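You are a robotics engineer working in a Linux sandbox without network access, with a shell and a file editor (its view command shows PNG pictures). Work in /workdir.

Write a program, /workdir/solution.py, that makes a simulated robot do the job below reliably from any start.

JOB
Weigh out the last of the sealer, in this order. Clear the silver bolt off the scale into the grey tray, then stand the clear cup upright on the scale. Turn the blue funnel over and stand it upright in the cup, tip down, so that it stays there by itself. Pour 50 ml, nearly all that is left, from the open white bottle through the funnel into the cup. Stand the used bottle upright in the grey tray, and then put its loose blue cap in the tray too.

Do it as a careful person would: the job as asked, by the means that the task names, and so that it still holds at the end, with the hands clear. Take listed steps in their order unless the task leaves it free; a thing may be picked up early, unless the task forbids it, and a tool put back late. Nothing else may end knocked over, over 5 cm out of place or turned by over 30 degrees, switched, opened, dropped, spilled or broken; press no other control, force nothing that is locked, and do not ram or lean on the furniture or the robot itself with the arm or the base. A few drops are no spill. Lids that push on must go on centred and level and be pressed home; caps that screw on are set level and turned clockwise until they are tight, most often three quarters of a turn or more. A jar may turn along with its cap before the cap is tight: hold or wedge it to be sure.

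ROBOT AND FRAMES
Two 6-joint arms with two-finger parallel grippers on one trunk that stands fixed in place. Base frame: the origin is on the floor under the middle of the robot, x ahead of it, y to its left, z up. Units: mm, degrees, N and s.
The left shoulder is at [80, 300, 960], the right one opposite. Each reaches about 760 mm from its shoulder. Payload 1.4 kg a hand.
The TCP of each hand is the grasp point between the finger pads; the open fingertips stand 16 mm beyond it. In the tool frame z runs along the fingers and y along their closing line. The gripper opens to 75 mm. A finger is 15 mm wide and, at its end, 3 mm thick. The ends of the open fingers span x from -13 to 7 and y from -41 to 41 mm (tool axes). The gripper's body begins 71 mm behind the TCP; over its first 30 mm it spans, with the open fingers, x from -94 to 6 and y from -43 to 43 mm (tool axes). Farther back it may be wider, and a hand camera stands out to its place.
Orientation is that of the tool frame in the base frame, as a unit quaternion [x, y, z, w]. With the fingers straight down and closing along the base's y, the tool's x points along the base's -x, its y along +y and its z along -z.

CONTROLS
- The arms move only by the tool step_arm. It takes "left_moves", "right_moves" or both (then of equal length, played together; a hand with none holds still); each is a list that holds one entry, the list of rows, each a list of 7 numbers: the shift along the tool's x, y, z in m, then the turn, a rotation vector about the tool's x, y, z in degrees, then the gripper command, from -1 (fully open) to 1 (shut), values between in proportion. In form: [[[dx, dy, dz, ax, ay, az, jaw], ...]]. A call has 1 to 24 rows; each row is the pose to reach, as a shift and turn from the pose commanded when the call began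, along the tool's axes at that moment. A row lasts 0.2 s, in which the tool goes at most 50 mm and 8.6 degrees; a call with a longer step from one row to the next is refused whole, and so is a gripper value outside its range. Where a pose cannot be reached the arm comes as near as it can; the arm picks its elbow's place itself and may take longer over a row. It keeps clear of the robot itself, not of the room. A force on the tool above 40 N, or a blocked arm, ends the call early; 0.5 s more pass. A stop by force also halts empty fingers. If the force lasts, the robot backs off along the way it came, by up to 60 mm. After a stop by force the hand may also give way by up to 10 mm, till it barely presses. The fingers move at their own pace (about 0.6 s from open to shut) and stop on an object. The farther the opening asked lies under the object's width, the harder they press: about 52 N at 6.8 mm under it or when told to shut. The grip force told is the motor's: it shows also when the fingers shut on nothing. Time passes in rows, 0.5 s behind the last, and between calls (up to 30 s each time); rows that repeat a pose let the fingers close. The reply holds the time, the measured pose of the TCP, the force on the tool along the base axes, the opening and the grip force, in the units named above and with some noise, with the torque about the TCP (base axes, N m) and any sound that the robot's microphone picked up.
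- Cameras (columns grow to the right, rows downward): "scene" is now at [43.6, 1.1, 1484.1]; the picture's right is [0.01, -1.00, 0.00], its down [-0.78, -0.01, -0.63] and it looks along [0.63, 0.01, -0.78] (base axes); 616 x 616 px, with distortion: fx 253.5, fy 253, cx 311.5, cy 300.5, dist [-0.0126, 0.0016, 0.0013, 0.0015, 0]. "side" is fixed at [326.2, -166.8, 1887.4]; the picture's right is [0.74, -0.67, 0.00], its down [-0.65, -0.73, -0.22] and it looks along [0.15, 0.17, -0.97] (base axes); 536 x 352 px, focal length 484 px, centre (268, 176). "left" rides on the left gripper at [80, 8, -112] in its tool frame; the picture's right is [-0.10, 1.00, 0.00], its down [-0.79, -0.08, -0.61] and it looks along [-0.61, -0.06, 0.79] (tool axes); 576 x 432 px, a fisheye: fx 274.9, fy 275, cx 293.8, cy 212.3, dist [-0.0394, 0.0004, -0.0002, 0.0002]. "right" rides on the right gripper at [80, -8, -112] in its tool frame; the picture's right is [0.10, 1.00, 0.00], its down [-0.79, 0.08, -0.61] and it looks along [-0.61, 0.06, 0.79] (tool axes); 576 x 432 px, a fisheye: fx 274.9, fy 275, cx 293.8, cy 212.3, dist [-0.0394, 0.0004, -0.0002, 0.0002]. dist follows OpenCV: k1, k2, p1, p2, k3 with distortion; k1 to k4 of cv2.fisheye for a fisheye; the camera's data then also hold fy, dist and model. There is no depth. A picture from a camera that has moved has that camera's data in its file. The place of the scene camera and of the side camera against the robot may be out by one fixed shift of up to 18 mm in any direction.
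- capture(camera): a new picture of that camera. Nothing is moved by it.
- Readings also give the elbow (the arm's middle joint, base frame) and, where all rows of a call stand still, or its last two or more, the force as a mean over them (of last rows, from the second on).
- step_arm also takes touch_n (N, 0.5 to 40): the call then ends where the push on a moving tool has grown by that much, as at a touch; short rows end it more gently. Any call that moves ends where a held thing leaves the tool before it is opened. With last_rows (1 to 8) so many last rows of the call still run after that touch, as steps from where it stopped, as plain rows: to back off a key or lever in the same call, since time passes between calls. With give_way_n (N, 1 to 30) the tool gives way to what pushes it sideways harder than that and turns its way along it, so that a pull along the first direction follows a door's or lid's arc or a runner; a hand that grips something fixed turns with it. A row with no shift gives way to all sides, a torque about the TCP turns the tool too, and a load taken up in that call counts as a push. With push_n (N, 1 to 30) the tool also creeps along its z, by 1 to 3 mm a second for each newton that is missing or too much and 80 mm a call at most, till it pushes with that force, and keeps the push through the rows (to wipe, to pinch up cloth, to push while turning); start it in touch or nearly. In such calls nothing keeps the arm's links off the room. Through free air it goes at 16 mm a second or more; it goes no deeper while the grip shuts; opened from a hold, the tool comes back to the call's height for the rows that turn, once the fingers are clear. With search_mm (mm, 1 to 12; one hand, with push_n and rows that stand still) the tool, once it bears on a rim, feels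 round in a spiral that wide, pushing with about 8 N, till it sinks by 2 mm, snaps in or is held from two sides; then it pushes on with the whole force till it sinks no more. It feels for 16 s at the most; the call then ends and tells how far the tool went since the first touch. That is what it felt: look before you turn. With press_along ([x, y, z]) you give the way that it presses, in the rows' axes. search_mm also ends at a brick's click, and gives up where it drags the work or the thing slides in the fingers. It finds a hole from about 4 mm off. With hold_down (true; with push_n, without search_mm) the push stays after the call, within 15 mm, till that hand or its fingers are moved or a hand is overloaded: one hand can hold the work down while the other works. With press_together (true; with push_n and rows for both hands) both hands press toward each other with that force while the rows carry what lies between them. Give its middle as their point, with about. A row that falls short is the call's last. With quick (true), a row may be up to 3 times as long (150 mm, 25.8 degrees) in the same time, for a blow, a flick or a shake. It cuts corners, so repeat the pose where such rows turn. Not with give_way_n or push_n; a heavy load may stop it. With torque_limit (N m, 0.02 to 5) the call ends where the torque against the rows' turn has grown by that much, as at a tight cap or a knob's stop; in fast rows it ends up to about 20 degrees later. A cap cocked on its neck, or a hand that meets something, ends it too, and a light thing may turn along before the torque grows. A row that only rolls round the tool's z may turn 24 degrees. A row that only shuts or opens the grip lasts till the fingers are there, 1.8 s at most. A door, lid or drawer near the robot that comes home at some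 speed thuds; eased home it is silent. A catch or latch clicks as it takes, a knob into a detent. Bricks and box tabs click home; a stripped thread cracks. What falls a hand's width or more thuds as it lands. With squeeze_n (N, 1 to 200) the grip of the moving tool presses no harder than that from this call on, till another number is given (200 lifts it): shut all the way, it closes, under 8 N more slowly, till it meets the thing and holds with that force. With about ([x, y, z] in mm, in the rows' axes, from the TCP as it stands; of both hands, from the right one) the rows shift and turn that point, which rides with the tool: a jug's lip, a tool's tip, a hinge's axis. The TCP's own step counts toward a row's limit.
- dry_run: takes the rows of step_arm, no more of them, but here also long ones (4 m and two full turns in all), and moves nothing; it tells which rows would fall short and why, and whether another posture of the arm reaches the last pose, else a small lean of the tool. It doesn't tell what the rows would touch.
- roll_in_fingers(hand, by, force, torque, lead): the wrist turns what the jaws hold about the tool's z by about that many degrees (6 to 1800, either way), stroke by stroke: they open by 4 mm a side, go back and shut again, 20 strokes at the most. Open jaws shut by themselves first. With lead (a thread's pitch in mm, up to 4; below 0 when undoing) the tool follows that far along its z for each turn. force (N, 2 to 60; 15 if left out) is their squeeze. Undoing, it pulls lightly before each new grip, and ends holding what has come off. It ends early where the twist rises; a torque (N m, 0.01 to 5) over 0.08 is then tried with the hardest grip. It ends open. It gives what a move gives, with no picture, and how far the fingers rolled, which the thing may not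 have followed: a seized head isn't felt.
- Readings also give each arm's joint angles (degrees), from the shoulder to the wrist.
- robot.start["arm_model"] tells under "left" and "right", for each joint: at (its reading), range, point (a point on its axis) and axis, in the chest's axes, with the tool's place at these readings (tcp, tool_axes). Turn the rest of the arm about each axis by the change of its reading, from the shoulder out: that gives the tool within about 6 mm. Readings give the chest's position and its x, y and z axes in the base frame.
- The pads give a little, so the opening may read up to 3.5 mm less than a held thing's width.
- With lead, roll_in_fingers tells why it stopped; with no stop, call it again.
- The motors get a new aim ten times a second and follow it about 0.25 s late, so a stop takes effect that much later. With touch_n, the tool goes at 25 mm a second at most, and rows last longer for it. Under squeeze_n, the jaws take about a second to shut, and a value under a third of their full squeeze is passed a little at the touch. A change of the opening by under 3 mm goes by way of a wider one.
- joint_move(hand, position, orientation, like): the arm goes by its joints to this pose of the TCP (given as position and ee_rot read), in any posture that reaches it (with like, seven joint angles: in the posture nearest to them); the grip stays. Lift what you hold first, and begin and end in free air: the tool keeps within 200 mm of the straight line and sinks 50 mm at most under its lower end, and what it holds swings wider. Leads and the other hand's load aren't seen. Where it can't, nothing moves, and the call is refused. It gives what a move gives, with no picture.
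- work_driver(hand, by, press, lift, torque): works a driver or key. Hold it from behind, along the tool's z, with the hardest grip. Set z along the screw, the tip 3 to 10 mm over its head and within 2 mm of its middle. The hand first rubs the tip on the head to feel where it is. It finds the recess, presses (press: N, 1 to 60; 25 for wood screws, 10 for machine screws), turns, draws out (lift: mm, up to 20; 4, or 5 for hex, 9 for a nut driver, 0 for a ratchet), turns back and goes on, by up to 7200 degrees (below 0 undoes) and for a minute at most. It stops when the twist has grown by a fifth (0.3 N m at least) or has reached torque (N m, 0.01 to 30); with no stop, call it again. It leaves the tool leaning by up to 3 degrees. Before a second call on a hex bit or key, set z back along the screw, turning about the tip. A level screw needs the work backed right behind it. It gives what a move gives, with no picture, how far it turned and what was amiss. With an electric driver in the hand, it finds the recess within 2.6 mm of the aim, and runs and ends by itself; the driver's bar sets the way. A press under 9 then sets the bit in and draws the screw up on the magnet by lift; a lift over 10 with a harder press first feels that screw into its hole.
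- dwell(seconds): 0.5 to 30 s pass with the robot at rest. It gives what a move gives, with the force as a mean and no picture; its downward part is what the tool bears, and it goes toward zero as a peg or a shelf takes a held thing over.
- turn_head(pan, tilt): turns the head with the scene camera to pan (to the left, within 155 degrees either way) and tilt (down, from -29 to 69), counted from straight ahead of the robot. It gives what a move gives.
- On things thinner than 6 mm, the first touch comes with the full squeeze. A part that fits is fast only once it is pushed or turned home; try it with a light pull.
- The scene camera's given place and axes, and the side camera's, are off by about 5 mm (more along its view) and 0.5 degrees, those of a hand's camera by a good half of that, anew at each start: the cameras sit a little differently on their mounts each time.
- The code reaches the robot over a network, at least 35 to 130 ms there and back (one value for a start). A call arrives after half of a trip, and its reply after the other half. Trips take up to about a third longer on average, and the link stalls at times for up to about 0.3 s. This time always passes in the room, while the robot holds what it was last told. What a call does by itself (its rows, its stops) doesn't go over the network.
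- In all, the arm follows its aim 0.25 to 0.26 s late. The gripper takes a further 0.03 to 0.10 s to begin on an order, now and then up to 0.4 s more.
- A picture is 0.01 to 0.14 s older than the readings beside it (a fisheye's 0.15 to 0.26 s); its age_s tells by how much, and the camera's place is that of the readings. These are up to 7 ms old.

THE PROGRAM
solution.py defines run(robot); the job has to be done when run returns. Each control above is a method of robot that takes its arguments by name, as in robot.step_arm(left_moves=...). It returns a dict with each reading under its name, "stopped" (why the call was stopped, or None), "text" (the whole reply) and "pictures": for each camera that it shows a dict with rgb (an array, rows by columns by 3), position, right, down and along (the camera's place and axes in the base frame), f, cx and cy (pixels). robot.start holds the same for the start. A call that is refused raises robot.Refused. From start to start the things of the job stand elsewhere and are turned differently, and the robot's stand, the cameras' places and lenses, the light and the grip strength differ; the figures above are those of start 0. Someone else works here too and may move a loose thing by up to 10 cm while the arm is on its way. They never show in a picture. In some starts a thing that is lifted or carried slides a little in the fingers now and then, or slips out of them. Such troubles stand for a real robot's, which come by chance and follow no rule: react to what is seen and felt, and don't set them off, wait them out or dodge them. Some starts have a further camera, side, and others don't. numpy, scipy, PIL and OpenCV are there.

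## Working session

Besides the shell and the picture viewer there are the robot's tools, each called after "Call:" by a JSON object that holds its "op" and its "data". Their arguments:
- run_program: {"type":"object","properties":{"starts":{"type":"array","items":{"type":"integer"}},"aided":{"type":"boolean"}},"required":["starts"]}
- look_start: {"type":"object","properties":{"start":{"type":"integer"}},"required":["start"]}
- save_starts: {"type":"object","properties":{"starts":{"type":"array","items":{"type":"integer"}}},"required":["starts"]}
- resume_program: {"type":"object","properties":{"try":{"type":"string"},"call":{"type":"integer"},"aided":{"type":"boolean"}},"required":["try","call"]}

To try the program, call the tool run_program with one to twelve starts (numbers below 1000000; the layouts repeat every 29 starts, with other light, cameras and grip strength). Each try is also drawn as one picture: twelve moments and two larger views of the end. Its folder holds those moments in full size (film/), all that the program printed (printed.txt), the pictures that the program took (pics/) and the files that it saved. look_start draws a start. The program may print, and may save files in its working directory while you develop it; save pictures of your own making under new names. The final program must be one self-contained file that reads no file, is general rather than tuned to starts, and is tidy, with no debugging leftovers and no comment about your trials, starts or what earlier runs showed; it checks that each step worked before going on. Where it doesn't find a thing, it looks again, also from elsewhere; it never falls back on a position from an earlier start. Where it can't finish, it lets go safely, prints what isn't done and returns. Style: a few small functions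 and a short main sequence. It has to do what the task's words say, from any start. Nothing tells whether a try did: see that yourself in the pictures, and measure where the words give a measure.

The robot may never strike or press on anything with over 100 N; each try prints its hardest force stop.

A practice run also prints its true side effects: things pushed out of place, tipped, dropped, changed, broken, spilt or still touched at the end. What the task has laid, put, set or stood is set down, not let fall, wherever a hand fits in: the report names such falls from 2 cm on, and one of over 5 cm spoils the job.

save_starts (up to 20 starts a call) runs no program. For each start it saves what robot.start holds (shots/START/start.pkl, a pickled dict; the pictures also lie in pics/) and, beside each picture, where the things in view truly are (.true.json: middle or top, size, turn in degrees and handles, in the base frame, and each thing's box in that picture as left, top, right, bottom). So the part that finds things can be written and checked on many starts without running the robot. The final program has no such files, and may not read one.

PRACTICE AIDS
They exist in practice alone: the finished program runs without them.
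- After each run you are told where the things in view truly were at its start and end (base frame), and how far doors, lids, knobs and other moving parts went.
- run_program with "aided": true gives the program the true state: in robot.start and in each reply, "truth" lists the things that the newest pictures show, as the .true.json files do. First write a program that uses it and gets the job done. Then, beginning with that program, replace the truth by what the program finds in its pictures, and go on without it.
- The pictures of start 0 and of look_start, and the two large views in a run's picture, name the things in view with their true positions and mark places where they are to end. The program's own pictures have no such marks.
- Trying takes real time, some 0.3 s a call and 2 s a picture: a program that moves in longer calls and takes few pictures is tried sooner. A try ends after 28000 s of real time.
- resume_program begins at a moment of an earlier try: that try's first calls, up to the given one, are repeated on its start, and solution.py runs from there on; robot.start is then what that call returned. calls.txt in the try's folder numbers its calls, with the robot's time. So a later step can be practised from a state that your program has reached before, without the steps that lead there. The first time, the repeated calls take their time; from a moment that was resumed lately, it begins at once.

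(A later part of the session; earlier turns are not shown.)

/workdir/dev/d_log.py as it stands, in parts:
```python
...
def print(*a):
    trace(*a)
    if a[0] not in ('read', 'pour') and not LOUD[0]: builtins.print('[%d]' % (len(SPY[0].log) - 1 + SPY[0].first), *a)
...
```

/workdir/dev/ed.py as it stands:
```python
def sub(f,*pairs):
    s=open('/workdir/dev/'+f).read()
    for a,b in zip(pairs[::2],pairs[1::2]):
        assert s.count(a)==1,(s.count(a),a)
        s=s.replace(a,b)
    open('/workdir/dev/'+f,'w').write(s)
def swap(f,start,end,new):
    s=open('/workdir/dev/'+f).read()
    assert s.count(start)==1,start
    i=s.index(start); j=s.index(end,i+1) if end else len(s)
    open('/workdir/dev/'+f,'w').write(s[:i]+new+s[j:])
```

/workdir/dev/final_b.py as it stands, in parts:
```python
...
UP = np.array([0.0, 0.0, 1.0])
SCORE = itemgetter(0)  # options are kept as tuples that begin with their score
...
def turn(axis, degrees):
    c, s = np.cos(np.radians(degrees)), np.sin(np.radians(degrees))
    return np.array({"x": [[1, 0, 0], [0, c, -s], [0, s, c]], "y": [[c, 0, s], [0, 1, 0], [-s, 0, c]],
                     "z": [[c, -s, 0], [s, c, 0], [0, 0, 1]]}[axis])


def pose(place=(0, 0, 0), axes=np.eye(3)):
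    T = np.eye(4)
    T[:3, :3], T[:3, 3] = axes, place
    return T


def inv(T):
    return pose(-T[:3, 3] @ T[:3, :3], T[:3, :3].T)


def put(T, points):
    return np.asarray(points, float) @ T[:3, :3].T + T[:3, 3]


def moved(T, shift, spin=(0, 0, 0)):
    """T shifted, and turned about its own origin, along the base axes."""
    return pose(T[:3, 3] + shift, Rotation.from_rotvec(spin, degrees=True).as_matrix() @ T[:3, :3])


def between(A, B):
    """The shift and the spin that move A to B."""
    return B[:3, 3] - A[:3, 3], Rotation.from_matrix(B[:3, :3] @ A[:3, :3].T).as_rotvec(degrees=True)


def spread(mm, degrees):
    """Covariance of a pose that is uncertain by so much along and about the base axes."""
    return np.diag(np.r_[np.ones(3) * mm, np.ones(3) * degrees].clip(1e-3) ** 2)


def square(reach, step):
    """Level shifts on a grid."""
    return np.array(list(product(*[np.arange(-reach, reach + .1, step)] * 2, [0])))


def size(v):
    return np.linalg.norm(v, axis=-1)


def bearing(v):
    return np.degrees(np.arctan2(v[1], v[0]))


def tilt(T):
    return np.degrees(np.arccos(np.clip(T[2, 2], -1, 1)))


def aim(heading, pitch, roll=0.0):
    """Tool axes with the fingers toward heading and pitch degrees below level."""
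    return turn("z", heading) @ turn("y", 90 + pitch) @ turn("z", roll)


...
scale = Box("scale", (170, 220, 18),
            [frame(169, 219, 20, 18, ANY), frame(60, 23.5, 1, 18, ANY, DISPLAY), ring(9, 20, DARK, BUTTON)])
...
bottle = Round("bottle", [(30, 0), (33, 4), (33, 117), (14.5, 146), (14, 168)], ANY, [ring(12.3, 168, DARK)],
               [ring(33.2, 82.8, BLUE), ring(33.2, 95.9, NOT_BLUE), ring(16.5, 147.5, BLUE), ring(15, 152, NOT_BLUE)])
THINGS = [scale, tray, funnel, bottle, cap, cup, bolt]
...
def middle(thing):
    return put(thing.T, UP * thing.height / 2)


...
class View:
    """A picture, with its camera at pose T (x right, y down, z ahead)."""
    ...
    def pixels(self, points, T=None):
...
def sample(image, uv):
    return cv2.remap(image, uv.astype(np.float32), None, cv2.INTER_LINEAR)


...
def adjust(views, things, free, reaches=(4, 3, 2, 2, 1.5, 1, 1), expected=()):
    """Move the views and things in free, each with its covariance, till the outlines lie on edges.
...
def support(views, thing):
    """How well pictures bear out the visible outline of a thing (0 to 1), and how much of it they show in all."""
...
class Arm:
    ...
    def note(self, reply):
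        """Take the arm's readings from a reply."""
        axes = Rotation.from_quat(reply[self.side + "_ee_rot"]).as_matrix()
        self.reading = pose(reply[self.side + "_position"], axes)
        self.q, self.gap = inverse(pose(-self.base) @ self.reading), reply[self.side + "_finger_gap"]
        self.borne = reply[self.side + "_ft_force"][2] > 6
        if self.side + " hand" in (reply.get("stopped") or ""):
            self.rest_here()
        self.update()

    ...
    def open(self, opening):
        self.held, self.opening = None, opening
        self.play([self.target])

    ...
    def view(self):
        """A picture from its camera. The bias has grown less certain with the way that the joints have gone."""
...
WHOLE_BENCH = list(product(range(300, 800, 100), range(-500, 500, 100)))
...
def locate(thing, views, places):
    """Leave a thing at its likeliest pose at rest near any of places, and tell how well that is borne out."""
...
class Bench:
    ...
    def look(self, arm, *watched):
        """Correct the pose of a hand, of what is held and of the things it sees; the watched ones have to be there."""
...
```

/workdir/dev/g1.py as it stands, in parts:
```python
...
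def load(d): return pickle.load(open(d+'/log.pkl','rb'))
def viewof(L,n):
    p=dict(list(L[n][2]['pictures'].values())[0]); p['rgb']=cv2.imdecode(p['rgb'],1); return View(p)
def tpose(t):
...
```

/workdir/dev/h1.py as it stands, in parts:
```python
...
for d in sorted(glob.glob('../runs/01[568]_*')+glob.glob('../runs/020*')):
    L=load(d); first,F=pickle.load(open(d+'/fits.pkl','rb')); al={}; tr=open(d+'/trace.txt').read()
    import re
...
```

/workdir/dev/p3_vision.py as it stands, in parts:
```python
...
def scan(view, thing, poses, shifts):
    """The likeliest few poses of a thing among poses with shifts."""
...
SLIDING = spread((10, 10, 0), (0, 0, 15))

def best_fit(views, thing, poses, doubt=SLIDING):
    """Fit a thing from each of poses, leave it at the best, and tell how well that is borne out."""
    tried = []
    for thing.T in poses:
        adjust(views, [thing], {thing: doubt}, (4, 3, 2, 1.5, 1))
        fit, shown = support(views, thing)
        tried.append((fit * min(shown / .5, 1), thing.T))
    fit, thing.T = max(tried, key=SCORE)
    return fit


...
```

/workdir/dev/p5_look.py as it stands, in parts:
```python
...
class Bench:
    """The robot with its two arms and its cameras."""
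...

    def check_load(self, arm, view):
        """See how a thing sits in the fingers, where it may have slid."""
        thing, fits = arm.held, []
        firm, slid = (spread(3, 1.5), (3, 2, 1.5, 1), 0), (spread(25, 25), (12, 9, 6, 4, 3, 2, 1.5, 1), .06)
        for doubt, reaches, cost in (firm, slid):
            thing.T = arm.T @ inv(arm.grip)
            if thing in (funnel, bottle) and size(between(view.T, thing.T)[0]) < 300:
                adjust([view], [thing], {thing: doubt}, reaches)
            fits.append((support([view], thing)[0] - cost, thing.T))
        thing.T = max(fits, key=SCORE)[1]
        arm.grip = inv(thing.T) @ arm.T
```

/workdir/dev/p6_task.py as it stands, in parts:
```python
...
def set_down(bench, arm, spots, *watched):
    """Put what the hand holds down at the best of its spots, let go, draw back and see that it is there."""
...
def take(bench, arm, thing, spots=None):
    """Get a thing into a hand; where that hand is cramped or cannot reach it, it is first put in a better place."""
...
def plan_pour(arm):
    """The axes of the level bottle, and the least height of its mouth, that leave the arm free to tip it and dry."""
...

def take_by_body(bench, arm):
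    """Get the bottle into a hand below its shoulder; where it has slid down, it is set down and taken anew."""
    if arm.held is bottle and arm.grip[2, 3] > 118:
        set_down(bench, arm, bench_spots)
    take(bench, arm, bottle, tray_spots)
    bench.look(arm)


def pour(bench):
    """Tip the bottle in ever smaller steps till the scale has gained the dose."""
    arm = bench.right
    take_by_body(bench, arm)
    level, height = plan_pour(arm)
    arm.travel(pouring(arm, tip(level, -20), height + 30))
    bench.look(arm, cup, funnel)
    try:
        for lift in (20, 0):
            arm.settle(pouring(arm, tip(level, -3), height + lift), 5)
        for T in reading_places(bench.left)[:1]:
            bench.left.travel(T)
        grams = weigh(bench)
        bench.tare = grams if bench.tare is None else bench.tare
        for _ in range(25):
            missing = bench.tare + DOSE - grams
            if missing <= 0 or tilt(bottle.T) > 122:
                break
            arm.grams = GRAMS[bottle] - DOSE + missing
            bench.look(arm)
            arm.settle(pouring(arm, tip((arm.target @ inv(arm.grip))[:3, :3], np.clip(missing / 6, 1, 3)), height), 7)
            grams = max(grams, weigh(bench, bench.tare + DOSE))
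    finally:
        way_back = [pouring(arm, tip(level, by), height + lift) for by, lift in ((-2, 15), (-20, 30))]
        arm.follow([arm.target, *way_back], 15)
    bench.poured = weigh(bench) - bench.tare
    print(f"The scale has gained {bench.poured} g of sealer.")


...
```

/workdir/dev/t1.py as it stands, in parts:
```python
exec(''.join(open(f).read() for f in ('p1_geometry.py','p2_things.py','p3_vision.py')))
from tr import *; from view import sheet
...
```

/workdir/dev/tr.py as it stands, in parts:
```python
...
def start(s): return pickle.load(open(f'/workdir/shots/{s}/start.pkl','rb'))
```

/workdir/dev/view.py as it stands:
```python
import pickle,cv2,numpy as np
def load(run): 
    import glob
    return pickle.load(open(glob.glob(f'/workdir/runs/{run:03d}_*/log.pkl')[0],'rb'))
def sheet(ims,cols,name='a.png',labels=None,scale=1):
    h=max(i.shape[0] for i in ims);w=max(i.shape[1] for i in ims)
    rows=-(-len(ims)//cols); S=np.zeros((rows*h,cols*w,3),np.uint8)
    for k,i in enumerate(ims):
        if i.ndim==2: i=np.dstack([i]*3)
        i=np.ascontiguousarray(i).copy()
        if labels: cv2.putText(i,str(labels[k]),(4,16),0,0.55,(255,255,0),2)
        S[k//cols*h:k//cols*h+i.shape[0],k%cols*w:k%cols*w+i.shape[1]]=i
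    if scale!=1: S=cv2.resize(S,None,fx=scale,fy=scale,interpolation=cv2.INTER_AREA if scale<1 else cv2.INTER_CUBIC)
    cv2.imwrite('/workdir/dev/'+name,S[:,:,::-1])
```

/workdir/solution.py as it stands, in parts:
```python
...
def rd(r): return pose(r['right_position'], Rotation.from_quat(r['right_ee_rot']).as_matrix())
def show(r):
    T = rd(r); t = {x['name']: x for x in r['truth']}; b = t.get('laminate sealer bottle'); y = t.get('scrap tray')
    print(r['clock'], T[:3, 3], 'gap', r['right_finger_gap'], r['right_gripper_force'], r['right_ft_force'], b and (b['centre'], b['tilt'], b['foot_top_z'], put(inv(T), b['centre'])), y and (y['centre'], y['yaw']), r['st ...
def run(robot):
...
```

View /workdir/dev/a.png

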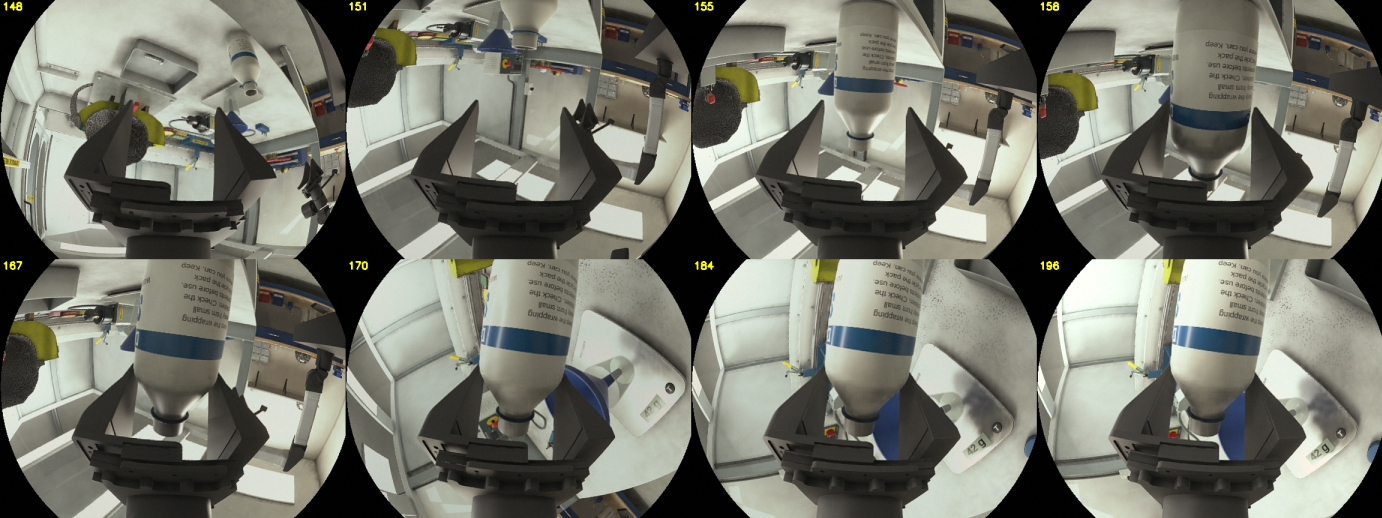

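```bash
cd /workdir/dev; cat > n1.py <<'E'
# dataset of looks with a load
from g1 import *
import re
out=[]
for d in sorted(glob.glob('../runs/018_*')+glob.glob('../runs/02[012]_*')):
    L=load(d); first,F=pickle.load(open(d+'/fits.pkl','rb')); seen={}
    for n,(VT,mask,Ts) in sorted(F.items()):
        name,k,r=L[n-first]; side=k['camera']; rd=L[n-first-1][2]; gap=rd[side+'_finger_gap']
        if rd[side+'_gripper_force']<10 or gap<2: continue
        p=np.array(rd[side+'_position'])
        th=min(('bottle','funnel','cup','cap','bolt'),key=lambda x:{t.name:t for t in THINGS}[x].__class__ and size(put(Ts[x],{t.name:t for t in THINGS}[x].skin)-p).min())
        key=(th,side); seen[key]=seen.get(key,0)+1
        if th in('cap','bolt') or (seen[key]>3 and seen[key]%5): continue
        out.append(dict(tag=f'{d[9:11]}.{d[17:]}:{n}',thing=th,side=side,k=seen[key],pic=r['pictures'][side],VT=VT,mask=mask,Ts=Ts,gap=gap,truth={t['name']:t for t in r['truth']},read=pose(p,Rotation.from_quat(rd[side+'_ee_rot']).as_matrix())))
pickle.dump(out,open('loads.pkl','wb')); import collections; print(collections.Counter((o['thing'],o['side']) for o in out))
E
OMP_NUM_THREADS=1 timeout 500 python3 n1.py
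cat > n2.py <<'E'
from g1 import *
D=pickle.load(open('loads.pkl','rb')); BY={t.name:t for t in THINGS}
def setup(o):
    p=dict(o['pic']); p['rgb']=cv2.imdecode(p['rgb'],1); v=View(p); H=o['VT']@inv(v.T)@o['read']; v.T=o['VT']; v.open=np.unpackbits(o['mask'])[:v.open.size].reshape(v.open.shape)
    for t in THINGS: t.T=o['Ts'].get(t.name)
    return v,BY[o['thing']],H
if __name__=='__main__':
  for o in D:
    if (o['thing'],o['side'])!=tuple(sys.argv[1:3]) or o['k']>int(sys.argv[3]): continue
    v,t,H=setup(o); T0=t.T; r=[]
    for mm in range(-32,57,8):
        t.T=T0@pose(-UP*mm); adjust([v],[t],{t:spread(4,1.5)},(6,4,3,2,1.5,1)); f,s=support([v],t); r.append('%3.0f:%2.0f/%1.0f'%(-(inv(T0)@t.T)[2,3],f*100,s*10))
    print(o['tag'].ljust(10),'h%.0f'%(inv(T0)@H)[2,3],*r)
E
OMP_NUM_THREADS=1 timeout 500 python3 n2.py bottle right 1 | tail -22;  OMP_NUM_THREADS=1 timeout 500 python3 n2.py funnel left 1 | tail -12;  OMP_NUM_THREADS=1 timeout 500 python3 n2.py cup left 1 | tail -8
```

```text
Counter({('bottle', 'right'): 146, ('funnel', 'right'): 84, ('cup', 'left'): 28, ('funnel', 'left'): 28})
18.212:205 h96 -31:37/3 -23:29/4 -17:31/4  -4:36/4  -0:63/5   8:33/5  17:27/6  24:24/7  34:21/7  40:22/7  47:23/7  58:22/7
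18.214:152 h96 -31:41/3 -22:30/4 -17:33/4  -9:35/5  -0:62/5   6:40/5  19:30/6  24:30/7  34:23/7  41:23/7  48:24/7  59:24/7
18.217:146 h96 -30:36/3 -23:31/4 -16:33/4  -6:37/4   1:65/4   6:46/4  18:29/6  23:27/6  32:22/7  42:23/7  48:23/7  59:22/7
18.218:152 h105 -30:37/4 -23:28/4 -16:31/4  -4:30/5  -0:55/6   9:29/6  16:26/7  23:26/7  30:22/7  40:19/8  49:16/7  55:17/7
18.29:154  h99 -31:44/3 -22:35/4 -16:34/4  -9:39/4   0:65/4   9:35/5  19:32/6  23:30/6  34:26/7  41:25/7  47:27/7  59:23/7
20.304:148 h95 -30:39/4 -22:31/4 -15:32/4  -6:36/5   0:64/5   5:41/5  18:29/6  23:29/7  34:23/7  41:22/7  48:23/7  59:20/7
20.305:172 h92 -30:31/4 -22:24/4 -15:23/4  -3:35/5   0:65/5   5:36/5  19:25/6  25:26/7  34:20/7  41:19/7  48:20/7  59:17/7
20.308:175 h98 -30:28/4 -23:26/4 -15:28/4  -6:32/4   0:66/4   9:30/5  17:26/6  24:29/7  34:23/7  39:22/7  48:22/7  59:21/7
20.310:150 h91 -30:34/4 -22:29/4 -16:31/4  -7:32/5  -0:67/5   9:33/6  19:31/6  25:31/7  34:25/7  42:22/7  48:27/7  59:22/7
21.310:148 h89 -30:35/4 -23:30/4 -16:30/4  -9:37/4  -0:66/5   6:39/5  19:30/6  24:31/7  34:26/7  41:22/7  48:30/8  58:24/7
21.312:148 h96 -31:34/4 -24:33/4 -16:34/4  -3:42/5  -0:68/5   5:41/5  18:32/6  24:30/7  34:28/7  40:23/7  47:25/7  58:23/7
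21.313:175 h93 -30:33/4 -23:27/4 -17:30/4  -1:50/5  -0:66/5   5:39/5  18:27/6  24:27/7  34:22/7  41:21/7  47:22/8  59:20/7
21.314:152 h95 -30:40/3 -23:36/4 -15:36/4  -4:44/4  -0:70/4   6:40/5  17:30/6  24:30/7  33:23/7  41:24/7  47:28/7  59:24/6
21.315:144 h96 -31:34/3 -22:23/4 -16:27/4  -9:36/4  -0:66/5   8:33/5  18:27/6  24:27/7  34:23/7  40:20/7  48:23/7  59:23/7
21.316:175 h105 -31:37/4 -24:33/4 -16:32/5  -2:36/5   0:56/6   6:34/6  17:26/7  22:26/7  32:21/7  40:21/7  47:18/7  52:19/7
21.317:141 h93 -30:30/4 -22:24/4 -16:25/4  -1:46/5  -0:65/5   7:34/5  18:23/6  24:22/7  34:19/7  41:19/7  48:22/7  59:20/7
21.318:167 h93 -30:41/3 -22:31/4 -16:30/4  -2:46/4  -0:67/5   6:38/5  18:24/6  23:25/6  36:22/7  38:21/7  48:22/7  59:18/7
21.319:139 h93 -30:40/3 -23:30/4 -17:32/4  -5:32/5  -0:66/5   6:40/5  18:29/6  24:30/7  34:23/7  38:22/7  48:23/7  59:21/7
21.320:149 h96 -30:30/4 -22:25/4 -15:27/4  -9:35/5   0:69/5   9:31/6  19:31/6  24:30/7  34:25/7  42:23/7  48:24/7  59:23/7
21.321:144 h94 -30:31/4 -21:31/4 -17:27/4  -1:50/5  -0:64/5   6:35/5  19:27/6  24:28/7  34:23/7  41:21/7  48:21/7  59:19/7
21.322:155 h106 -31:44/4 -24:40/4 -15:39/4  -8:48/4   0:65/5   5:37/6  16:30/7  24:31/7  33:26/7  41:24/7  47:22/7  55:18/7
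22.315:185 h153 -32:35/5 -25:32/6 -15:27/6  -9:34/6   0:62/5   8:23/5  18:38/5  24:22/5  33:19/5  41:16/5  49:11/5  58:23/4
21.310:91  h94 -31: 3/7 -25: 5/8 -14: 6/8  -0:67/8  -0:67/8   0:66/8  14: 7/8  24: 3/8  32: 3/8  40: 3/7  48: 2/7  56: 0/7
21.312:92  h97 -32: 2/7 -24: 5/8 -15: 8/8  -0:63/8  -0:63/8   0:63/8  15: 9/8  24: 7/8  32: 5/7  40: 4/7  48: 2/7  57: 2/7
21.313:118 h103 -31: 9/7 -23: 5/7 -15: 9/7  -0:63/7  -0:62/7   0:62/7  15:10/7  24: 8/7  31: 7/7  39: 5/7  48: 2/7  56: 6/6
21.314:93  h98 -32: 5/7 -24: 2/8 -15: 5/7  -0:59/7  -0:60/7   0:59/7  16: 8/7  24: 7/7  32: 5/7  40: 5/7  48: 4/7  56: 4/7
21.315:90  h96 -32: 5/7 -24: 5/8 -16: 6/8  -0:65/7  -0:67/7   0:67/7  13: 8/7  24: 6/7  31: 5/7  39: 3/7  48: 2/7  55: 2/7
21.316:115 h98 -32: 2/8 -23: 4/7 -16: 7/7  -0:61/7  -0:61/7   0:60/7  15: 7/7  23: 8/7  31: 7/7  40: 5/7  47: 2/7  56: 1/6
21.317:84  h100 -32: 4/6 -24: 5/6 -13: 8/6  -0:62/6  -0:62/6   0:62/6  15: 9/6  24: 8/7  31: 5/7  40: 4/7  48: 2/7  56: 5/6
21.318:111 h100 -31: 0/7 -24: 2/7 -16: 4/7  -0:59/7  -0:58/7   0:58/7  14: 7/7  23: 3/7  32: 4/7  40: 4/7  48: 2/7  56: 1/6
21.319:86  h103 -32: 4/8 -23: 5/7 -16: 6/7  -0:56/7  -0:56/7   0:56/7  14:10/7  24: 7/7  31: 4/7  40: 3/7  48: 1/7  56: 1/6
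21.320:93  h94 -31: 1/7 -23: 4/8 -15: 7/7  -0:64/7  -0:63/7   0:64/7  14: 9/7  23: 6/7  32: 5/7  40: 5/7  48: 2/7  56: 1/7
21.321:89  h103 -33: 2/7 -23: 2/7 -15: 5/7  -0:59/7  -0:59/7   0:59/7  15: 7/7  23:10/7  31: 8/7  38: 4/7  48: 2/7  56: 1/6
21.322:94  h98 -32: 4/7 -24: 6/7 -16: 6/7  -0:60/7   0:60/7   0:60/7  14: 8/7  23: 6/7  32: 5/7  39: 4/7  47: 2/7  56: 0/7
21.315:58  h45 -32:15/3 -25:21/3 -16:36/5  -4:36/6   0:54/6   5:71/6  16:20/7  25:18/8  29:13/8  38: 9/9  48: 5/10  57: 5/10
21.316:85  h50 -32:18/3 -25:34/4 -18:38/5  -5:51/6   1:61/6  10:41/7  16:18/7  27:12/8  29: 8/8  40: 7/10  49: 8/10  56: 5/10
21.317:55  h50 -32:21/3 -24:26/5 -13:36/5  -7:47/6   0:53/6   7:39/6  16:31/5  25:29/6  31:18/6  40:18/7  48:10/8  55: 6/8
21.318:83  h49 -31:19/3 -22:27/5 -18:37/5  -5:45/6  -1:51/6  11:38/7  17:37/7  24:21/7  29:25/7  40: 9/8  48: 9/8  55: 9/8
21.319:57  h54 -29:22/3 -26:30/3 -16:34/4  -5:36/6   1:50/6  11:30/4  11:31/4  24:22/4  32:15/5  37: 8/5  49: 4/5  56: 6/4
21.320:59  h46 -31:26/3 -24:33/4 -17:37/5  -5:36/6   2:57/6   9:22/6  16:30/7  26:20/7  28:19/7  40: 6/8  47: 6/9  56: 9/9
21.321:59  h50 -29:18/3 -24:27/3 -17:33/5  -5:52/6   0:68/6   8:44/7  14:19/6  21:12/7  28:10/7  42: 6/8  48: 7/9  55: 7/9
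21.322:63  h49 -32:20/3 -23:26/5 -17:35/5  -4:45/6  -1:50/6   6:42/6  17:47/5  23:24/5  29:29/5  40: 3/7  48: 3/7  57: 4/7
```

```bash
cd /workdir/dev; python3 - <<'E'
from ed import *
swap('p5_look.py','    def check_load(',None,'''    def check_load(self, arm, view):
        """See how a thing sits in the fingers: as it did, or sagged, or slid down and turned between their pads."""
        thing, was = arm.held, arm.held.T
        if thing not in (funnel, bottle) or size(between(view.T, was)[0]) > 300:
            return
        fits = [(best_fit([view], thing, [was], spread(3, 1.5), (3, 2, 1.5, 1)), thing.T),
                (best_fit([view], thing, [was], spread(25, 25), (12, 9, 6, 4, 3, 2, 1.5, 1)) - .06, thing.T)]
        if fits[0][0] < .5 and size(between(view.T, arm.T @ arm.mount)[0]) < 5:
            slid = [arm.T @ pose(axes=turn("y", by)) @ inv(arm.grip) @ pose(-UP * mm)
                    for by, mm in product(range(-25, 26, 5), range(0, 70, 10))]
            likely = scan(view, thing, slid, square(10, 2.5) @ arm.T[:3, [0, 2, 1]].T)
            fits.append((best_fit([view], thing, likely, spread(4, 3)) - .12, thing.T))
        thing.T = max(fits, key=SCORE)[1]
        arm.grip = inv(thing.T) @ arm.T

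''')
sub('p3_vision.py','def best_fit(views, thing, poses, doubt=SLIDING):','def best_fit(views, thing, poses, doubt=SLIDING, reaches=(4, 3, 2, 1.5, 1)):','''        adjust(views, [thing], {thing: doubt}, (4, 3, 2, 1.5, 1))''','''        adjust(views, [thing], {thing: doubt}, reaches)''')
E
tail -c 200 old6/p5_look.py | od -c | tail -3; head -c 20 p6_task.py | od -c | head -2
cat > n3.py <<'E'
from n2 import *
from types import SimpleNamespace as NS
rng=np.random.default_rng(1); bad=0;n=0;t0=time.time()
for o in D:
    if (o['thing'],o['side'])!=tuple(sys.argv[1:3]): continue
    v,t,H=setup(o); T0=t.T; r=[]; flag=0
    for mm,a in [(0,0),(rng.uniform(5,25),rng.uniform(-5,5)),(rng.uniform(20,55),rng.uniform(-5,5)),(rng.uniform(5,25),rng.uniform(-20,20))][:int(sys.argv[3])]:
        g=moved(inv(T0)@H@pose(axes=turn('y',a)),-UP*mm); arm=NS(held=t,T=H,grip=g,mount=inv(H)@v.T); t.T=H@inv(g)
        Bench.check_load(None,arm,v); e=size(middle(t)-put(T0,UP*t.height/2)); an=tilt(inv(T0)@t.T); f,s=support([v],t)
        r.append('(%2.0f %3.0f) e%.1f a%.1f %.2f/%.1f'%(mm,a,e,an,f,s)); flag+=e>4 or an>4; n+=1
    bad+=flag
    if flag: print(o['tag'],*r,sep=' | ')
print(bad,n,(time.time()-t0)/n)
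E
export OMP_NUM_THREADS=1; (timeout 560 python3 n3.py bottle right 4 > o_a.txt &  (timeout 250 python3 n3.py funnel left 4; timeout 250 python3 n3.py funnel right 1) > o_b.txt; wait); cat o_a.txt o_b.txt
```

```text
0000260   =       i   n   v   (   t   h   i   n   g   .   T   )       @
0000300       a   r   m   .   T  \n  \n
0000310
0000000  \n   #       -   -   -   -   -   -   -   -   -   -   -   -   -
0000020   -   -   -   -
21.315:175 | ( 0   0) e49.3 a4.1 0.59/0.6 | ( 7   0) e49.3 a4.2 0.59/0.6 | (50  -1) e31.8 a14.2 0.54/0.3 | ( 5 -12) e48.8 a3.1 0.58/0.6
4 584 0.3909887728625781
0 112 0.305225133895874
0 84 0.1486923439162118
```

```bash
cd /workdir/dev; python3 - <<'E'
from ed import *
swap('p6_task.py','def take_by_body(','    level, height = plan_pour(arm)','''def pour(bench):
    """Tip the bottle in ever smaller steps till the scale has gained the dose."""
    arm = take(bench, bench.right, bottle, tray_spots)
    bench.look(arm)
    if arm.grip[2, 3] > 132:  # the fingers have come too near its mouth
        set_down(bench, arm, bench_spots)
        return pour(bench)
''')
E
cat > n4.py <<'E'
from n2 import *
import json
from types import SimpleNamespace as NS
def pic(f):
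    p=json.load(open(f[:-3]+'json')); p['rgb']=cv2.imread(f)[:,:,::-1].copy(); return p
if __name__=='__main__':
  o=[o for o in D if o['thing']=='bottle'][0]; v,t,H=setup(o); mount=inv(H)@v.T; mask=v.open
  for n in (167,170,184,336,356):
    v=View(pic(f'../runs/023_start332/pics/{n}_right.png')); v.open=mask
    for t in THINGS: t.T=None
    scale.T=pose((570,100,800),turn('z',-90))
    for h,p in ((105,14),(95,17)):
        arm=NS(held=bottle,T=v.T@inv(mount),grip=pose(UP*h,aim(0,p)),mount=mount); bottle.T=arm.T@inv(arm.grip)
        Bench.check_load(None,arm,v); print(n,arm.grip[:3,3],tilt(arm.grip)-90,support([v],bottle))
E
OMP_NUM_THREADS=1 python3 n4.py
```

```text
167 [  5.69   1.07 124.3 ] 15.511097966363621 (np.float64(0.5355299097527035), np.float64(0.70935960691133))
167 [  4.9    1.13 123.58] 16.398665014917256 (np.float64(0.5657637398959328), np.float64(0.7263681602039801))
170 [  6.49   2.01 125.35] 18.323425428006658 (np.float64(0.6203388221107482), np.float64(0.7185929658241206))
170 [  6.54   1.79 125.42] 18.205807452480443 (np.float64(0.6163072372195744), np.float64(0.7185929658241206))
184 [  6.2    1.57 125.39] 18.331891106812492 (np.float64(0.5918343772849527), np.float64(0.7185929658241206))
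184 [  6.23   1.57 125.59] 18.00857769759159 (np.float64(0.5911051470302935), np.float64(0.7185929658241206))
336 [  6.02   1.76 126.79] 16.694496687577683 (np.float64(0.4910307024869194), np.float64(0.7236180914522613))
336 [  6.31   1.88 125.74] 18.32498191107355 (np.float64(0.5500664745978409), np.float64(0.7185929658241206))
356 [ -8.36   0.05 123.87] -10.507062887350557 (np.float64(0.26551684790979363), np.float64(0.6923076933076923))
356 [ -2.57   1.66 145.62] -3.0271886373919585 (np.float64(0.29150330105105626), np.float64(0.7058823539411765))
```

Call:
{"op": "save_starts", "data": {"starts": [327,400,401,402,403,404,405,406,407,408,409,410,411,412,413,414,415,416,417,418]}}

```text
shots/327: start.pkl, pics/000_scene.true.json, pics/000_right.true.json, pics/000_left.true.json, pics/000_side.true.json
shots/400: start.pkl, pics/000_scene.true.json, pics/000_right.true.json, pics/000_left.true.json, pics/000_side.true.json
shots/401: start.pkl, pics/000_scene.true.json, pics/000_right.true.json, pics/000_left.true.json, pics/000_side.true.json
shots/402: start.pkl, pics/000_scene.true.json, pics/000_right.true.json, pics/000_left.true.json, pics/000_side.true.json
shots/403: start.pkl, pics/000_scene.true.json, pics/000_right.true.json, pics/000_left.true.json, pics/000_side.true.json
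shots/404: start.pkl, pics/000_scene.true.json, pics/000_right.true.json, pics/000_left.true.json, pics/000_side.true.json
shots/405: start.pkl, pics/000_scene.true.json, pics/000_right.true.json, pics/000_left.true.json, pics/000_side.true.json
shots/406: start.pkl, pics/000_scene.true.json, pics/000_right.true.json, pics/000_left.true.json, pics/000_side.true.json
shots/407: start.pkl, pics/000_scene.true.json, pics/000_right.true.json, pics/000_left.true.json, pics/000_side.true.json
shots/408: start.pkl, pics/000_scene.true.json, pics/000_right.true.json, pics/000_left.true.json, pics/000_side.true.json
shots/409: start.pkl, pics/000_scene.true.json, pics/000_right.true.json, pics/000_left.true.json, pics/000_side.true.json
shots/410: start.pkl, pics/000_scene.true.json, pics/000_right.true.json, pics/000_left.true.json, pics/000_side.true.json
shots/411: start.pkl, pics/000_scene.true.json, pics/000_right.true.json, pics/000_left.true.json, pics/000_side.true.json
shots/412: start.pkl, pics/000_scene.true.json, pics/000_right.true.json, pics/000_left.true.json, pics/000_side.true.json
shots/413: start.pkl, pics/000_scene.true.json, pics/000_right.true.json, pics/000_left.true.json, pics/000_side.true.json
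shots/414: start.pkl, pics/000_scene.true.json, pics/000_right.true.json, pics/000_left.true.json, pics/000_side.true.json
shots/415: start.pkl, pics/000_scene.true.json, pics/000_right.true.json, pics/000_left.true.json, pics/000_side.true.json
shots/416: start.pkl, pics/000_scene.true.json, pics/000_right.true.json, pics/000_left.true.json, pics/000_side.true.json
shots/417: start.pkl, pics/000_scene.true.json, pics/000_right.true.json, pics/000_left.true.json, pics/000_side.true.json
shots/418: start.pkl, pics/000_scene.true.json, pics/000_right.true.json, pics/000_left.true.json, pics/000_side.true.json
```

```bash
cd /workdir/dev; python3 - <<'E'
from ed import *
sub('p6_task.py','    if arm.grip[2, 3] > 132:  # the fingers have come too near its mouth','    if arm.grip[2, 3] > 119:  # it hangs by its shoulder, where it can swing')
sub('n4.py','((105,14),(95,17))','((105,14),(95,17),(125,18))','pose(UP*h,','pose((6*(h>120),0,h),','(167,170,184,336,356)','(356,)')
E
OMP_NUM_THREADS=1 python3 n4.py
cat > n5.py <<'E'
# exposure on the bench for each camera
from g1 import *
import json
R=[]
for d in glob.glob('../shots/*'):
    s=pickle.load(open(d+'/start.pkl','rb')); tt={t['name']:t for c in s['pictures'] for t in (lambda j:j if isinstance(j,list) else j['things'])(json.load(open(f'{d}/pics/000_{c}.true.json')))}
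    c0=np.array(tt['kitchen scale']['centre']); P=c0+square(150,5)*(1,2,1)-(30,60,9); r=[int(d[9:])]
    for c in ('scene','left','right'):
        v=View(s['pictures'][c]); uv=v.pixels(P[None]); ok=sample(v.open,uv)[0]>0; px=sample(v.rgb,uv)[0][ok]
        g=v.rgb.mean(2); nz=np.median(abs(g-cv2.medianBlur(g,3))[v.open>0])
        r+=[np.percentile(px.mean(1),70),(px.min(1)>245).mean()*100,np.percentile(px[:,2],70)-np.percentile(px[:,0],70),nz*10]
    R.append(r)
R=np.array(R); np.set_printoptions(precision=0); print(len(R)); print(np.percentile(R,[0,5,50,95,100],axis=0))
for j,sg in ((1,-1),(2,-1),(1,1),(5,-1),(5,1),(9,-1),(9,1),(8,-1),(12,-1),(3,1),(3,-1),(7,1),(7,-1),(11,1),(11,-1)): print(j,sg,[(int(r[0]),int(r[j])) for r in R[np.argsort(sg*R[:,j])][:7]])
E
OMP_NUM_THREADS=1 python3 n5.py
```

```text
356 [ -8.36   0.05 123.87] -10.507062887350557 (np.float64(0.26551684790979363), np.float64(0.6923076933076923))
356 [ -2.57   1.66 145.62] -3.0271886373919585 (np.float64(0.29150330105105626), np.float64(0.7058823539411765))
356 [  7.08   5.02 127.83] 21.25815594180328 (np.float64(0.2937241400769733), np.float64(0.7263681602039801))
80
[[  0. 165.   0. -14.   3. 150.   0. -22.   0. 128.   0. -24.   0.]
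 [  4. 187.   0.  -7.   3. 165.   0.  -7.   3. 142.   0. -11.   3.]
 [120. 212.   0.  13.   7. 194.   0.   9.   3. 177.   0.   8.   3.]
 [414. 243.  17.  28.  10. 234.   2.  25.  10. 206.   0.  22.  10.]
 [418. 255.  65.  30.  10. 248.  10.  42.  10. 213.   4.  27.  10.]]
1 -1 [(327, 254), (412, 254), (32, 250), (207, 245), (26, 243), (404, 239), (24, 237)]
2 -1 [(327, 65), (412, 57), (32, 23), (207, 17), (210, 17), (404, 16), (212, 16)]
1 1 [(410, 164), (36, 178), (407, 179), (217, 183), (18, 187), (402, 188), (219, 189)]
5 -1 [(219, 247), (408, 238), (20, 238), (212, 236), (36, 234), (415, 233), (209, 233)]
5 1 [(10, 150), (8, 156), (1, 157), (217, 164), (17, 165), (418, 166), (406, 166)]
9 -1 [(26, 212), (13, 207), (207, 207), (209, 206), (39, 206), (35, 206), (202, 205)]
9 1 [(9, 128), (21, 128), (18, 137), (16, 140), (7, 141), (217, 142), (2, 145)]
8 -1 [(3, 10), (403, 10), (17, 10), (413, 10), (409, 10), (9, 10), (26, 10)]
12 -1 [(23, 10), (33, 10), (202, 10), (400, 10), (0, 10), (327, 10), (404, 10)]
3 1 [(11, -13), (36, -13), (39, -12), (19, -10), (8, -6), (405, -6), (206, -5)]
3 -1 [(18, 30), (24, 30), (408, 29), (403, 28), (411, 28), (37, 28), (202, 27)]
7 1 [(406, -22), (7, -12), (402, -8), (405, -7), (410, -7), (218, -6), (417, -3)]
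7 -1 [(20, 42), (403, 28), (411, 28), (212, 25), (34, 24), (409, 23), (9, 23)]
11 1 [(218, -24), (405, -16), (206, -14), (213, -11), (402, -11), (208, -8), (214, -8)]
11 -1 [(33, 26), (35, 24), (34, 22), (17, 22), (204, 22), (209, 21), (210, 21)]
```

Call:
{"op": "save_starts", "data": {"starts": [419,420,421,422,423,424,425,426,427,428,429,430,431,432,433,434,435,436,437,438]}}

```text
shots/419: start.pkl, pics/000_scene.true.json, pics/000_right.true.json, pics/000_left.true.json, pics/000_side.true.json
shots/420: start.pkl, pics/000_scene.true.json, pics/000_right.true.json, pics/000_left.true.json, pics/000_side.true.json
shots/421: start.pkl, pics/000_scene.true.json, pics/000_right.true.json, pics/000_left.true.json, pics/000_side.true.json
shots/422: start.pkl, pics/000_scene.true.json, pics/000_right.true.json, pics/000_left.true.json, pics/000_side.true.json
shots/423: start.pkl, pics/000_scene.true.json, pics/000_right.true.json, pics/000_left.true.json, pics/000_side.true.json
shots/424: start.pkl, pics/000_scene.true.json, pics/000_right.true.json, pics/000_left.true.json, pics/000_side.true.json
shots/425: start.pkl, pics/000_scene.true.json, pics/000_right.true.json, pics/000_left.true.json, pics/000_side.true.json
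shots/426: start.pkl, pics/000_scene.true.json, pics/000_right.true.json, pics/000_left.true.json, pics/000_side.true.json
shots/427: start.pkl, pics/000_scene.true.json, pics/000_right.true.json, pics/000_left.true.json, pics/000_side.true.json
shots/428: start.pkl, pics/000_scene.true.json, pics/000_right.true.json, pics/000_left.true.json, pics/000_side.true.json
shots/429: start.pkl, pics/000_scene.true.json, pics/000_right.true.json, pics/000_left.true.json, pics/000_side.true.json
shots/430: start.pkl, pics/000_scene.true.json, pics/000_right.true.json, pics/000_left.true.json, pics/000_side.true.json
shots/431: start.pkl, pics/000_scene.true.json, pics/000_right.true.json, pics/000_left.true.json, pics/000_side.true.json
shots/432: start.pkl, pics/000_scene.true.json, pics/000_right.true.json, pics/000_left.true.json, pics/000_side.true.json
shots/433: start.pkl, pics/000_scene.true.json, pics/000_right.true.json, pics/000_left.true.json, pics/000_side.true.json
shots/434: start.pkl, pics/000_scene.true.json, pics/000_right.true.json, pics/000_left.true.json, pics/000_side.true.json
shots/435: start.pkl, pics/000_scene.true.json, pics/000_right.true.json, pics/000_left.true.json, pics/000_side.true.json
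shots/436: start.pkl, pics/000_scene.true.json, pics/000_right.true.json, pics/000_left.true.json, pics/000_side.true.json
shots/437: start.pkl, pics/000_scene.true.json, pics/000_right.true.json, pics/000_left.true.json, pics/000_side.true.json
shots/438: start.pkl, pics/000_scene.true.json, pics/000_right.true.json, pics/000_left.true.json, pics/000_side.true.json
```

Call:
{"op": "save_starts", "data": {"starts": [439,440,441,442,443,444,445,446,447,448,449,450,451,452,453,454,455,456,457,458]}}

```text
shots/439: start.pkl, pics/000_scene.true.json, pics/000_right.true.json, pics/000_left.true.json, pics/000_side.true.json
shots/440: start.pkl, pics/000_scene.true.json, pics/000_right.true.json, pics/000_left.true.json, pics/000_side.true.json
shots/441: start.pkl, pics/000_scene.true.json, pics/000_right.true.json, pics/000_left.true.json, pics/000_side.true.json
shots/442: start.pkl, pics/000_scene.true.json, pics/000_right.true.json, pics/000_left.true.json, pics/000_side.true.json
shots/443: start.pkl, pics/000_scene.true.json, pics/000_right.true.json, pics/000_left.true.json, pics/000_side.true.json
shots/444: start.pkl, pics/000_scene.true.json, pics/000_right.true.json, pics/000_left.true.json, pics/000_side.true.json
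shots/445: start.pkl, pics/000_scene.true.json, pics/000_right.true.json, pics/000_left.true.json, pics/000_side.true.json
shots/446: start.pkl, pics/000_scene.true.json, pics/000_right.true.json, pics/000_left.true.json, pics/000_side.true.json
shots/447: start.pkl, pics/000_scene.true.json, pics/000_right.true.json, pics/000_left.true.json, pics/000_side.true.json
shots/448: start.pkl, pics/000_scene.true.json, pics/000_right.true.json, pics/000_left.true.json, pics/000_side.true.json
shots/449: start.pkl, pics/000_scene.true.json, pics/000_right.true.json, pics/000_left.true.json, pics/000_side.true.json
shots/450: start.pkl, pics/000_scene.true.json, pics/000_right.true.json, pics/000_left.true.json, pics/000_side.true.json
shots/451: start.pkl, pics/000_scene.true.json, pics/000_right.true.json, pics/000_left.true.json, pics/000_side.true.json
shots/452: start.pkl, pics/000_scene.true.json, pics/000_right.true.json, pics/000_left.true.json, pics/000_side.true.json
shots/453: start.pkl, pics/000_scene.true.json, pics/000_right.true.json, pics/000_left.true.json, pics/000_side.true.json
shots/454: start.pkl, pics/000_scene.true.json, pics/000_right.true.json, pics/000_left.true.json, pics/000_side.true.json
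shots/455: start.pkl, pics/000_scene.true.json, pics/000_right.true.json, pics/000_left.true.json, pics/000_side.true.json
shots/456: start.pkl, pics/000_scene.true.json, pics/000_right.true.json, pics/000_left.true.json, pics/000_side.true.json
shots/457: start.pkl, pics/000_scene.true.json, pics/000_right.true.json, pics/000_left.true.json, pics/000_side.true.json
shots/458: start.pkl, pics/000_scene.true.json, pics/000_right.true.json, pics/000_left.true.json, pics/000_side.true.json
```

Call:
{"op": "save_starts", "data": {"starts": [459,460,461,462,463,464,465,466,467,468,469,470,471,472,473,474,475,476,477,478]}}

```text
shots/459: start.pkl, pics/000_scene.true.json, pics/000_right.true.json, pics/000_left.true.json, pics/000_side.true.json
shots/460: start.pkl, pics/000_scene.true.json, pics/000_right.true.json, pics/000_left.true.json, pics/000_side.true.json
shots/461: start.pkl, pics/000_scene.true.json, pics/000_right.true.json, pics/000_left.true.json, pics/000_side.true.json
shots/462: start.pkl, pics/000_scene.true.json, pics/000_right.true.json, pics/000_left.true.json, pics/000_side.true.json
shots/463: start.pkl, pics/000_scene.true.json, pics/000_right.true.json, pics/000_left.true.json, pics/000_side.true.json
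shots/464: start.pkl, pics/000_scene.true.json, pics/000_right.true.json, pics/000_left.true.json, pics/000_side.true.json
shots/465: start.pkl, pics/000_scene.true.json, pics/000_right.true.json, pics/000_left.true.json, pics/000_side.true.json
shots/466: start.pkl, pics/000_scene.true.json, pics/000_right.true.json, pics/000_left.true.json, pics/000_side.true.json
shots/467: start.pkl, pics/000_scene.true.json, pics/000_right.true.json, pics/000_left.true.json, pics/000_side.true.json
shots/468: start.pkl, pics/000_scene.true.json, pics/000_right.true.json, pics/000_left.true.json, pics/000_side.true.json
shots/469: start.pkl, pics/000_scene.true.json, pics/000_right.true.json, pics/000_left.true.json, pics/000_side.true.json
shots/470: start.pkl, pics/000_scene.true.json, pics/000_right.true.json, pics/000_left.true.json, pics/000_side.true.json
shots/471: start.pkl, pics/000_scene.true.json, pics/000_right.true.json, pics/000_left.true.json, pics/000_side.true.json
shots/472: start.pkl, pics/000_scene.true.json, pics/000_right.true.json, pics/000_left.true.json, pics/000_side.true.json
shots/473: start.pkl, pics/000_scene.true.json, pics/000_right.true.json, pics/000_left.true.json, pics/000_side.true.json
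shots/474: start.pkl, pics/000_scene.true.json, pics/000_right.true.json, pics/000_left.true.json, pics/000_side.true.json
shots/475: start.pkl, pics/000_scene.true.json, pics/000_right.true.json, pics/000_left.true.json, pics/000_side.true.json
shots/476: start.pkl, pics/000_scene.true.json, pics/000_right.true.json, pics/000_left.true.json, pics/000_side.true.json
shots/477: start.pkl, pics/000_scene.true.json, pics/000_right.true.json, pics/000_left.true.json, pics/000_side.true.json
shots/478: start.pkl, pics/000_scene.true.json, pics/000_right.true.json, pics/000_left.true.json, pics/000_side.true.json
```

Call:
{"op": "save_starts", "data": {"starts": [479,480,481,482,483,484,485,486,487,488,489,490,491,492,493,494,495,496,497,498]}}

```text
shots/479: start.pkl, pics/000_scene.true.json, pics/000_right.true.json, pics/000_left.true.json, pics/000_side.true.json
shots/480: start.pkl, pics/000_scene.true.json, pics/000_right.true.json, pics/000_left.true.json, pics/000_side.true.json
shots/481: start.pkl, pics/000_scene.true.json, pics/000_right.true.json, pics/000_left.true.json, pics/000_side.true.json
shots/482: start.pkl, pics/000_scene.true.json, pics/000_right.true.json, pics/000_left.true.json, pics/000_side.true.json
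shots/483: start.pkl, pics/000_scene.true.json, pics/000_right.true.json, pics/000_left.true.json, pics/000_side.true.json
shots/484: start.pkl, pics/000_scene.true.json, pics/000_right.true.json, pics/000_left.true.json, pics/000_side.true.json
shots/485: start.pkl, pics/000_scene.true.json, pics/000_right.true.json, pics/000_left.true.json, pics/000_side.true.json
shots/486: start.pkl, pics/000_scene.true.json, pics/000_right.true.json, pics/000_left.true.json, pics/000_side.true.json
shots/487: start.pkl, pics/000_scene.true.json, pics/000_right.true.json, pics/000_left.true.json, pics/000_side.true.json
shots/488: start.pkl, pics/000_scene.true.json, pics/000_right.true.json, pics/000_left.true.json, pics/000_side.true.json
shots/489: start.pkl, pics/000_scene.true.json, pics/000_right.true.json, pics/000_left.true.json, pics/000_side.true.json
shots/490: start.pkl, pics/000_scene.true.json, pics/000_right.true.json, pics/000_left.true.json, pics/000_side.true.json
shots/491: start.pkl, pics/000_scene.true.json, pics/000_right.true.json, pics/000_left.true.json, pics/000_side.true.json
shots/492: start.pkl, pics/000_scene.true.json, pics/000_right.true.json, pics/000_left.true.json, pics/000_side.true.json
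shots/493: start.pkl, pics/000_scene.true.json, pics/000_right.true.json, pics/000_left.true.json, pics/000_side.true.json
shots/494: start.pkl, pics/000_scene.true.json, pics/000_right.true.json, pics/000_left.true.json, pics/000_side.true.json
shots/495: start.pkl, pics/000_scene.true.json, pics/000_right.true.json, pics/000_left.true.json, pics/000_side.true.json
shots/496: start.pkl, pics/000_scene.true.json, pics/000_right.true.json, pics/000_left.true.json, pics/000_side.true.json
shots/497: start.pkl, pics/000_scene.true.json, pics/000_right.true.json, pics/000_left.true.json, pics/000_side.true.json
shots/498: start.pkl, pics/000_scene.true.json, pics/000_right.true.json, pics/000_left.true.json, pics/000_side.true.json
```

```bash
cd /workdir/dev; OMP_NUM_THREADS=1 python3 n5.py; cat > n6.py <<'E'
from g1 import *
import json
def pic(f):
    p=json.load(open(f[:-3]+'json')); p['rgb']=cv2.imread(f)[:,:,::-1].copy(); return p
_bf=best_fit; G={}
def best_fit(views,thing,poses,*a):
    r=[(_bf(views,thing,[T],*a),thing.T) for T in poses]; f,thing.T=max(r,key=lambda x:x[0])
    G[thing]=(f,max([0]+[x for x,T in r if size((T-thing.T)[:3,3])>20])); return f
if __name__=='__main__':
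  for n in (5,7,9):
    v=View(pic(f'../runs/023_start327/pics/{n:03d}_scene.png'))
    for t in THINGS: t.T,t.lost=None,True
    for t in (scale,funnel,bottle,tray,cap,cup):
        locate(t,[v],WHOLE_BENCH); print(n,t.name,middle(t),round(bearing(t.T[:3,0])),np.array(G[t]),np.array(support([v],t)))
E
OMP_NUM_THREADS=1 python3 n6.py
```

```text
160
[[  0. 165.   0. -21.   3. 139.   0. -22.   0. 128.   0. -24.   0.]
 [  8. 181.   0.  -8.   3. 164.   0.  -8.   3. 142.   0. -11.   3.]
 [418. 214.   0.  13.   5. 197.   0.   7.   3. 178.   0.   7.   3.]
 [490. 243.  17.  29.  10. 234.   3.  25.  10. 211.   2.  22.  10.]
 [498. 255.  65.  35.  10. 255.  49.  42.  10. 243.  19.  42.  10.]]
1 -1 [(327, 254), (487, 254), (412, 254), (461, 252), (32, 250), (464, 250), (482, 248)]
2 -1 [(327, 65), (412, 57), (487, 52), (461, 39), (32, 23), (464, 22), (459, 17)]
1 1 [(410, 164), (455, 166), (450, 167), (491, 167), (496, 169), (36, 178), (448, 179)]
5 -1 [(442, 254), (219, 247), (466, 245), (473, 244), (419, 242), (408, 238), (20, 238)]
5 1 [(445, 139), (10, 150), (447, 155), (452, 155), (8, 156), (1, 157), (455, 158)]
9 -1 [(439, 242), (428, 233), (435, 221), (419, 219), (442, 219), (469, 215), (26, 212)]
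9 1 [(9, 128), (21, 128), (456, 131), (18, 137), (16, 140), (491, 140), (7, 141)]
8 -1 [(3, 10), (487, 10), (403, 10), (26, 10), (202, 10), (17, 10), (413, 10)]
12 -1 [(438, 10), (23, 10), (400, 10), (33, 10), (202, 10), (6, 10), (429, 10)]
3 1 [(465, -20), (11, -13), (462, -13), (36, -13), (39, -12), (480, -10), (19, -10)]
3 -1 [(440, 35), (436, 34), (443, 31), (476, 30), (18, 30), (24, 30), (408, 29)]
7 1 [(406, -22), (432, -20), (498, -18), (465, -17), (7, -12), (479, -12), (426, -10)]
7 -1 [(20, 42), (490, 34), (419, 31), (482, 29), (403, 28), (411, 28), (493, 26)]
11 1 [(218, -24), (405, -16), (206, -14), (419, -13), (465, -12), (474, -12), (213, -11)]
11 -1 [(434, 41), (479, 38), (436, 30), (33, 26), (493, 25), (35, 24), (34, 22)]Traceback (most recent call last):
  File "/workdir/dev/n6.py", line 14, in <module>
    locate(t,[v],WHOLE_BENCH); print(n,t.name,middle(t),round(bearing(t.T[:3,0])),np.array(G[t]),np.array(support([v],t)))
                                                                                           ~^^^
KeyError: <g1.Box object at 0x7f3d160a3cb0>
```

```bash
cd /workdir/dev; sed -i "s/^if __name__/import g1; g1.best_fit=best_fit\nif __name__/" n6.py; sed -i "s/^for d in sorted/import g1; g1.best_fit=best_fit\nfor d in sorted/" g5.py; OMP_NUM_THREADS=1 python3 n6.py; python3 - <<'E'
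import cv2
from view import sheet
I=[cv2.resize(cv2.imread(f'../shots/{s}/pics/000_scene.png')[180:396,164:452,::-1],None,fx=2,fy=2,interpolation=cv2.INTER_CUBIC) for s in (412,487,461)]+[cv2.imread(f'../shots/{s}/pics/000_{c}.png')[:,:,::-1] for s,c in ((442,'left'),(439,'right'),(466,'left'))]
sheet(I,3,scale=.75)
E
```

```text
5 scale [ 583.92 -244.43  809.  ] -79 [0.49 0.  ] [0.49 1.  ]
5 funnel [545.86 244.33 862.5 ] -88 [0.71 0.  ] [0.71 1.  ]
5 bottle [ 403.39 -143.2   884.  ] 0 [0.38 0.22] [0.38 0.97]
5 tray [ 592.07 -239.37  822.5 ] 12 [0.63 0.  ] [0.63 0.64]
5 cap [408.99 -30.56 808.  ] -1 [0.78 0.44] [0.78 1.  ]
5 cup [409.79 176.31 835.  ] 0 [0.62 0.45] [0.62 0.58]
7 scale [ 585.81 -245.73  809.  ] -77 [0.53 0.  ] [0.53 1.  ]
7 funnel [548.91 246.71 862.5 ] -92 [0.69 0.  ] [0.69 1.  ]
7 bottle [ 403.77 -142.41  884.  ] 0 [0.42 0.21] [0.42 0.97]
7 tray [ 592.8  -239.19  822.5 ] 12 [0.67 0.  ] [0.67 0.64]
7 cap [409.22 -29.42 808.  ] -1 [0.78 0.45] [0.78 1.  ]
7 cup [409.95 177.74 835.  ] 0 [0.69 0.48] [0.69 0.62]
9 scale [ 583.92 -247.14  809.  ] -75 [0.44 0.42] [0.44 1.  ]
9 funnel [545.28 243.35 862.5 ] -89 [0.71 0.  ] [0.71 1.  ]
9 bottle [ 402.31 -143.13  884.  ] 0 [0.41 0.19] [0.41 0.98]
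9 tray [ 590.56 -239.37  822.5 ] 12 [0.63 0.37] [0.63 0.66]
9 cap [408.27 -31.52 808.  ] -1 [0.78 0.44] [0.78 1.  ]
9 cup [408.56 175.59 835.  ] 0 [0.65 0.45] [0.65 0.61]
```

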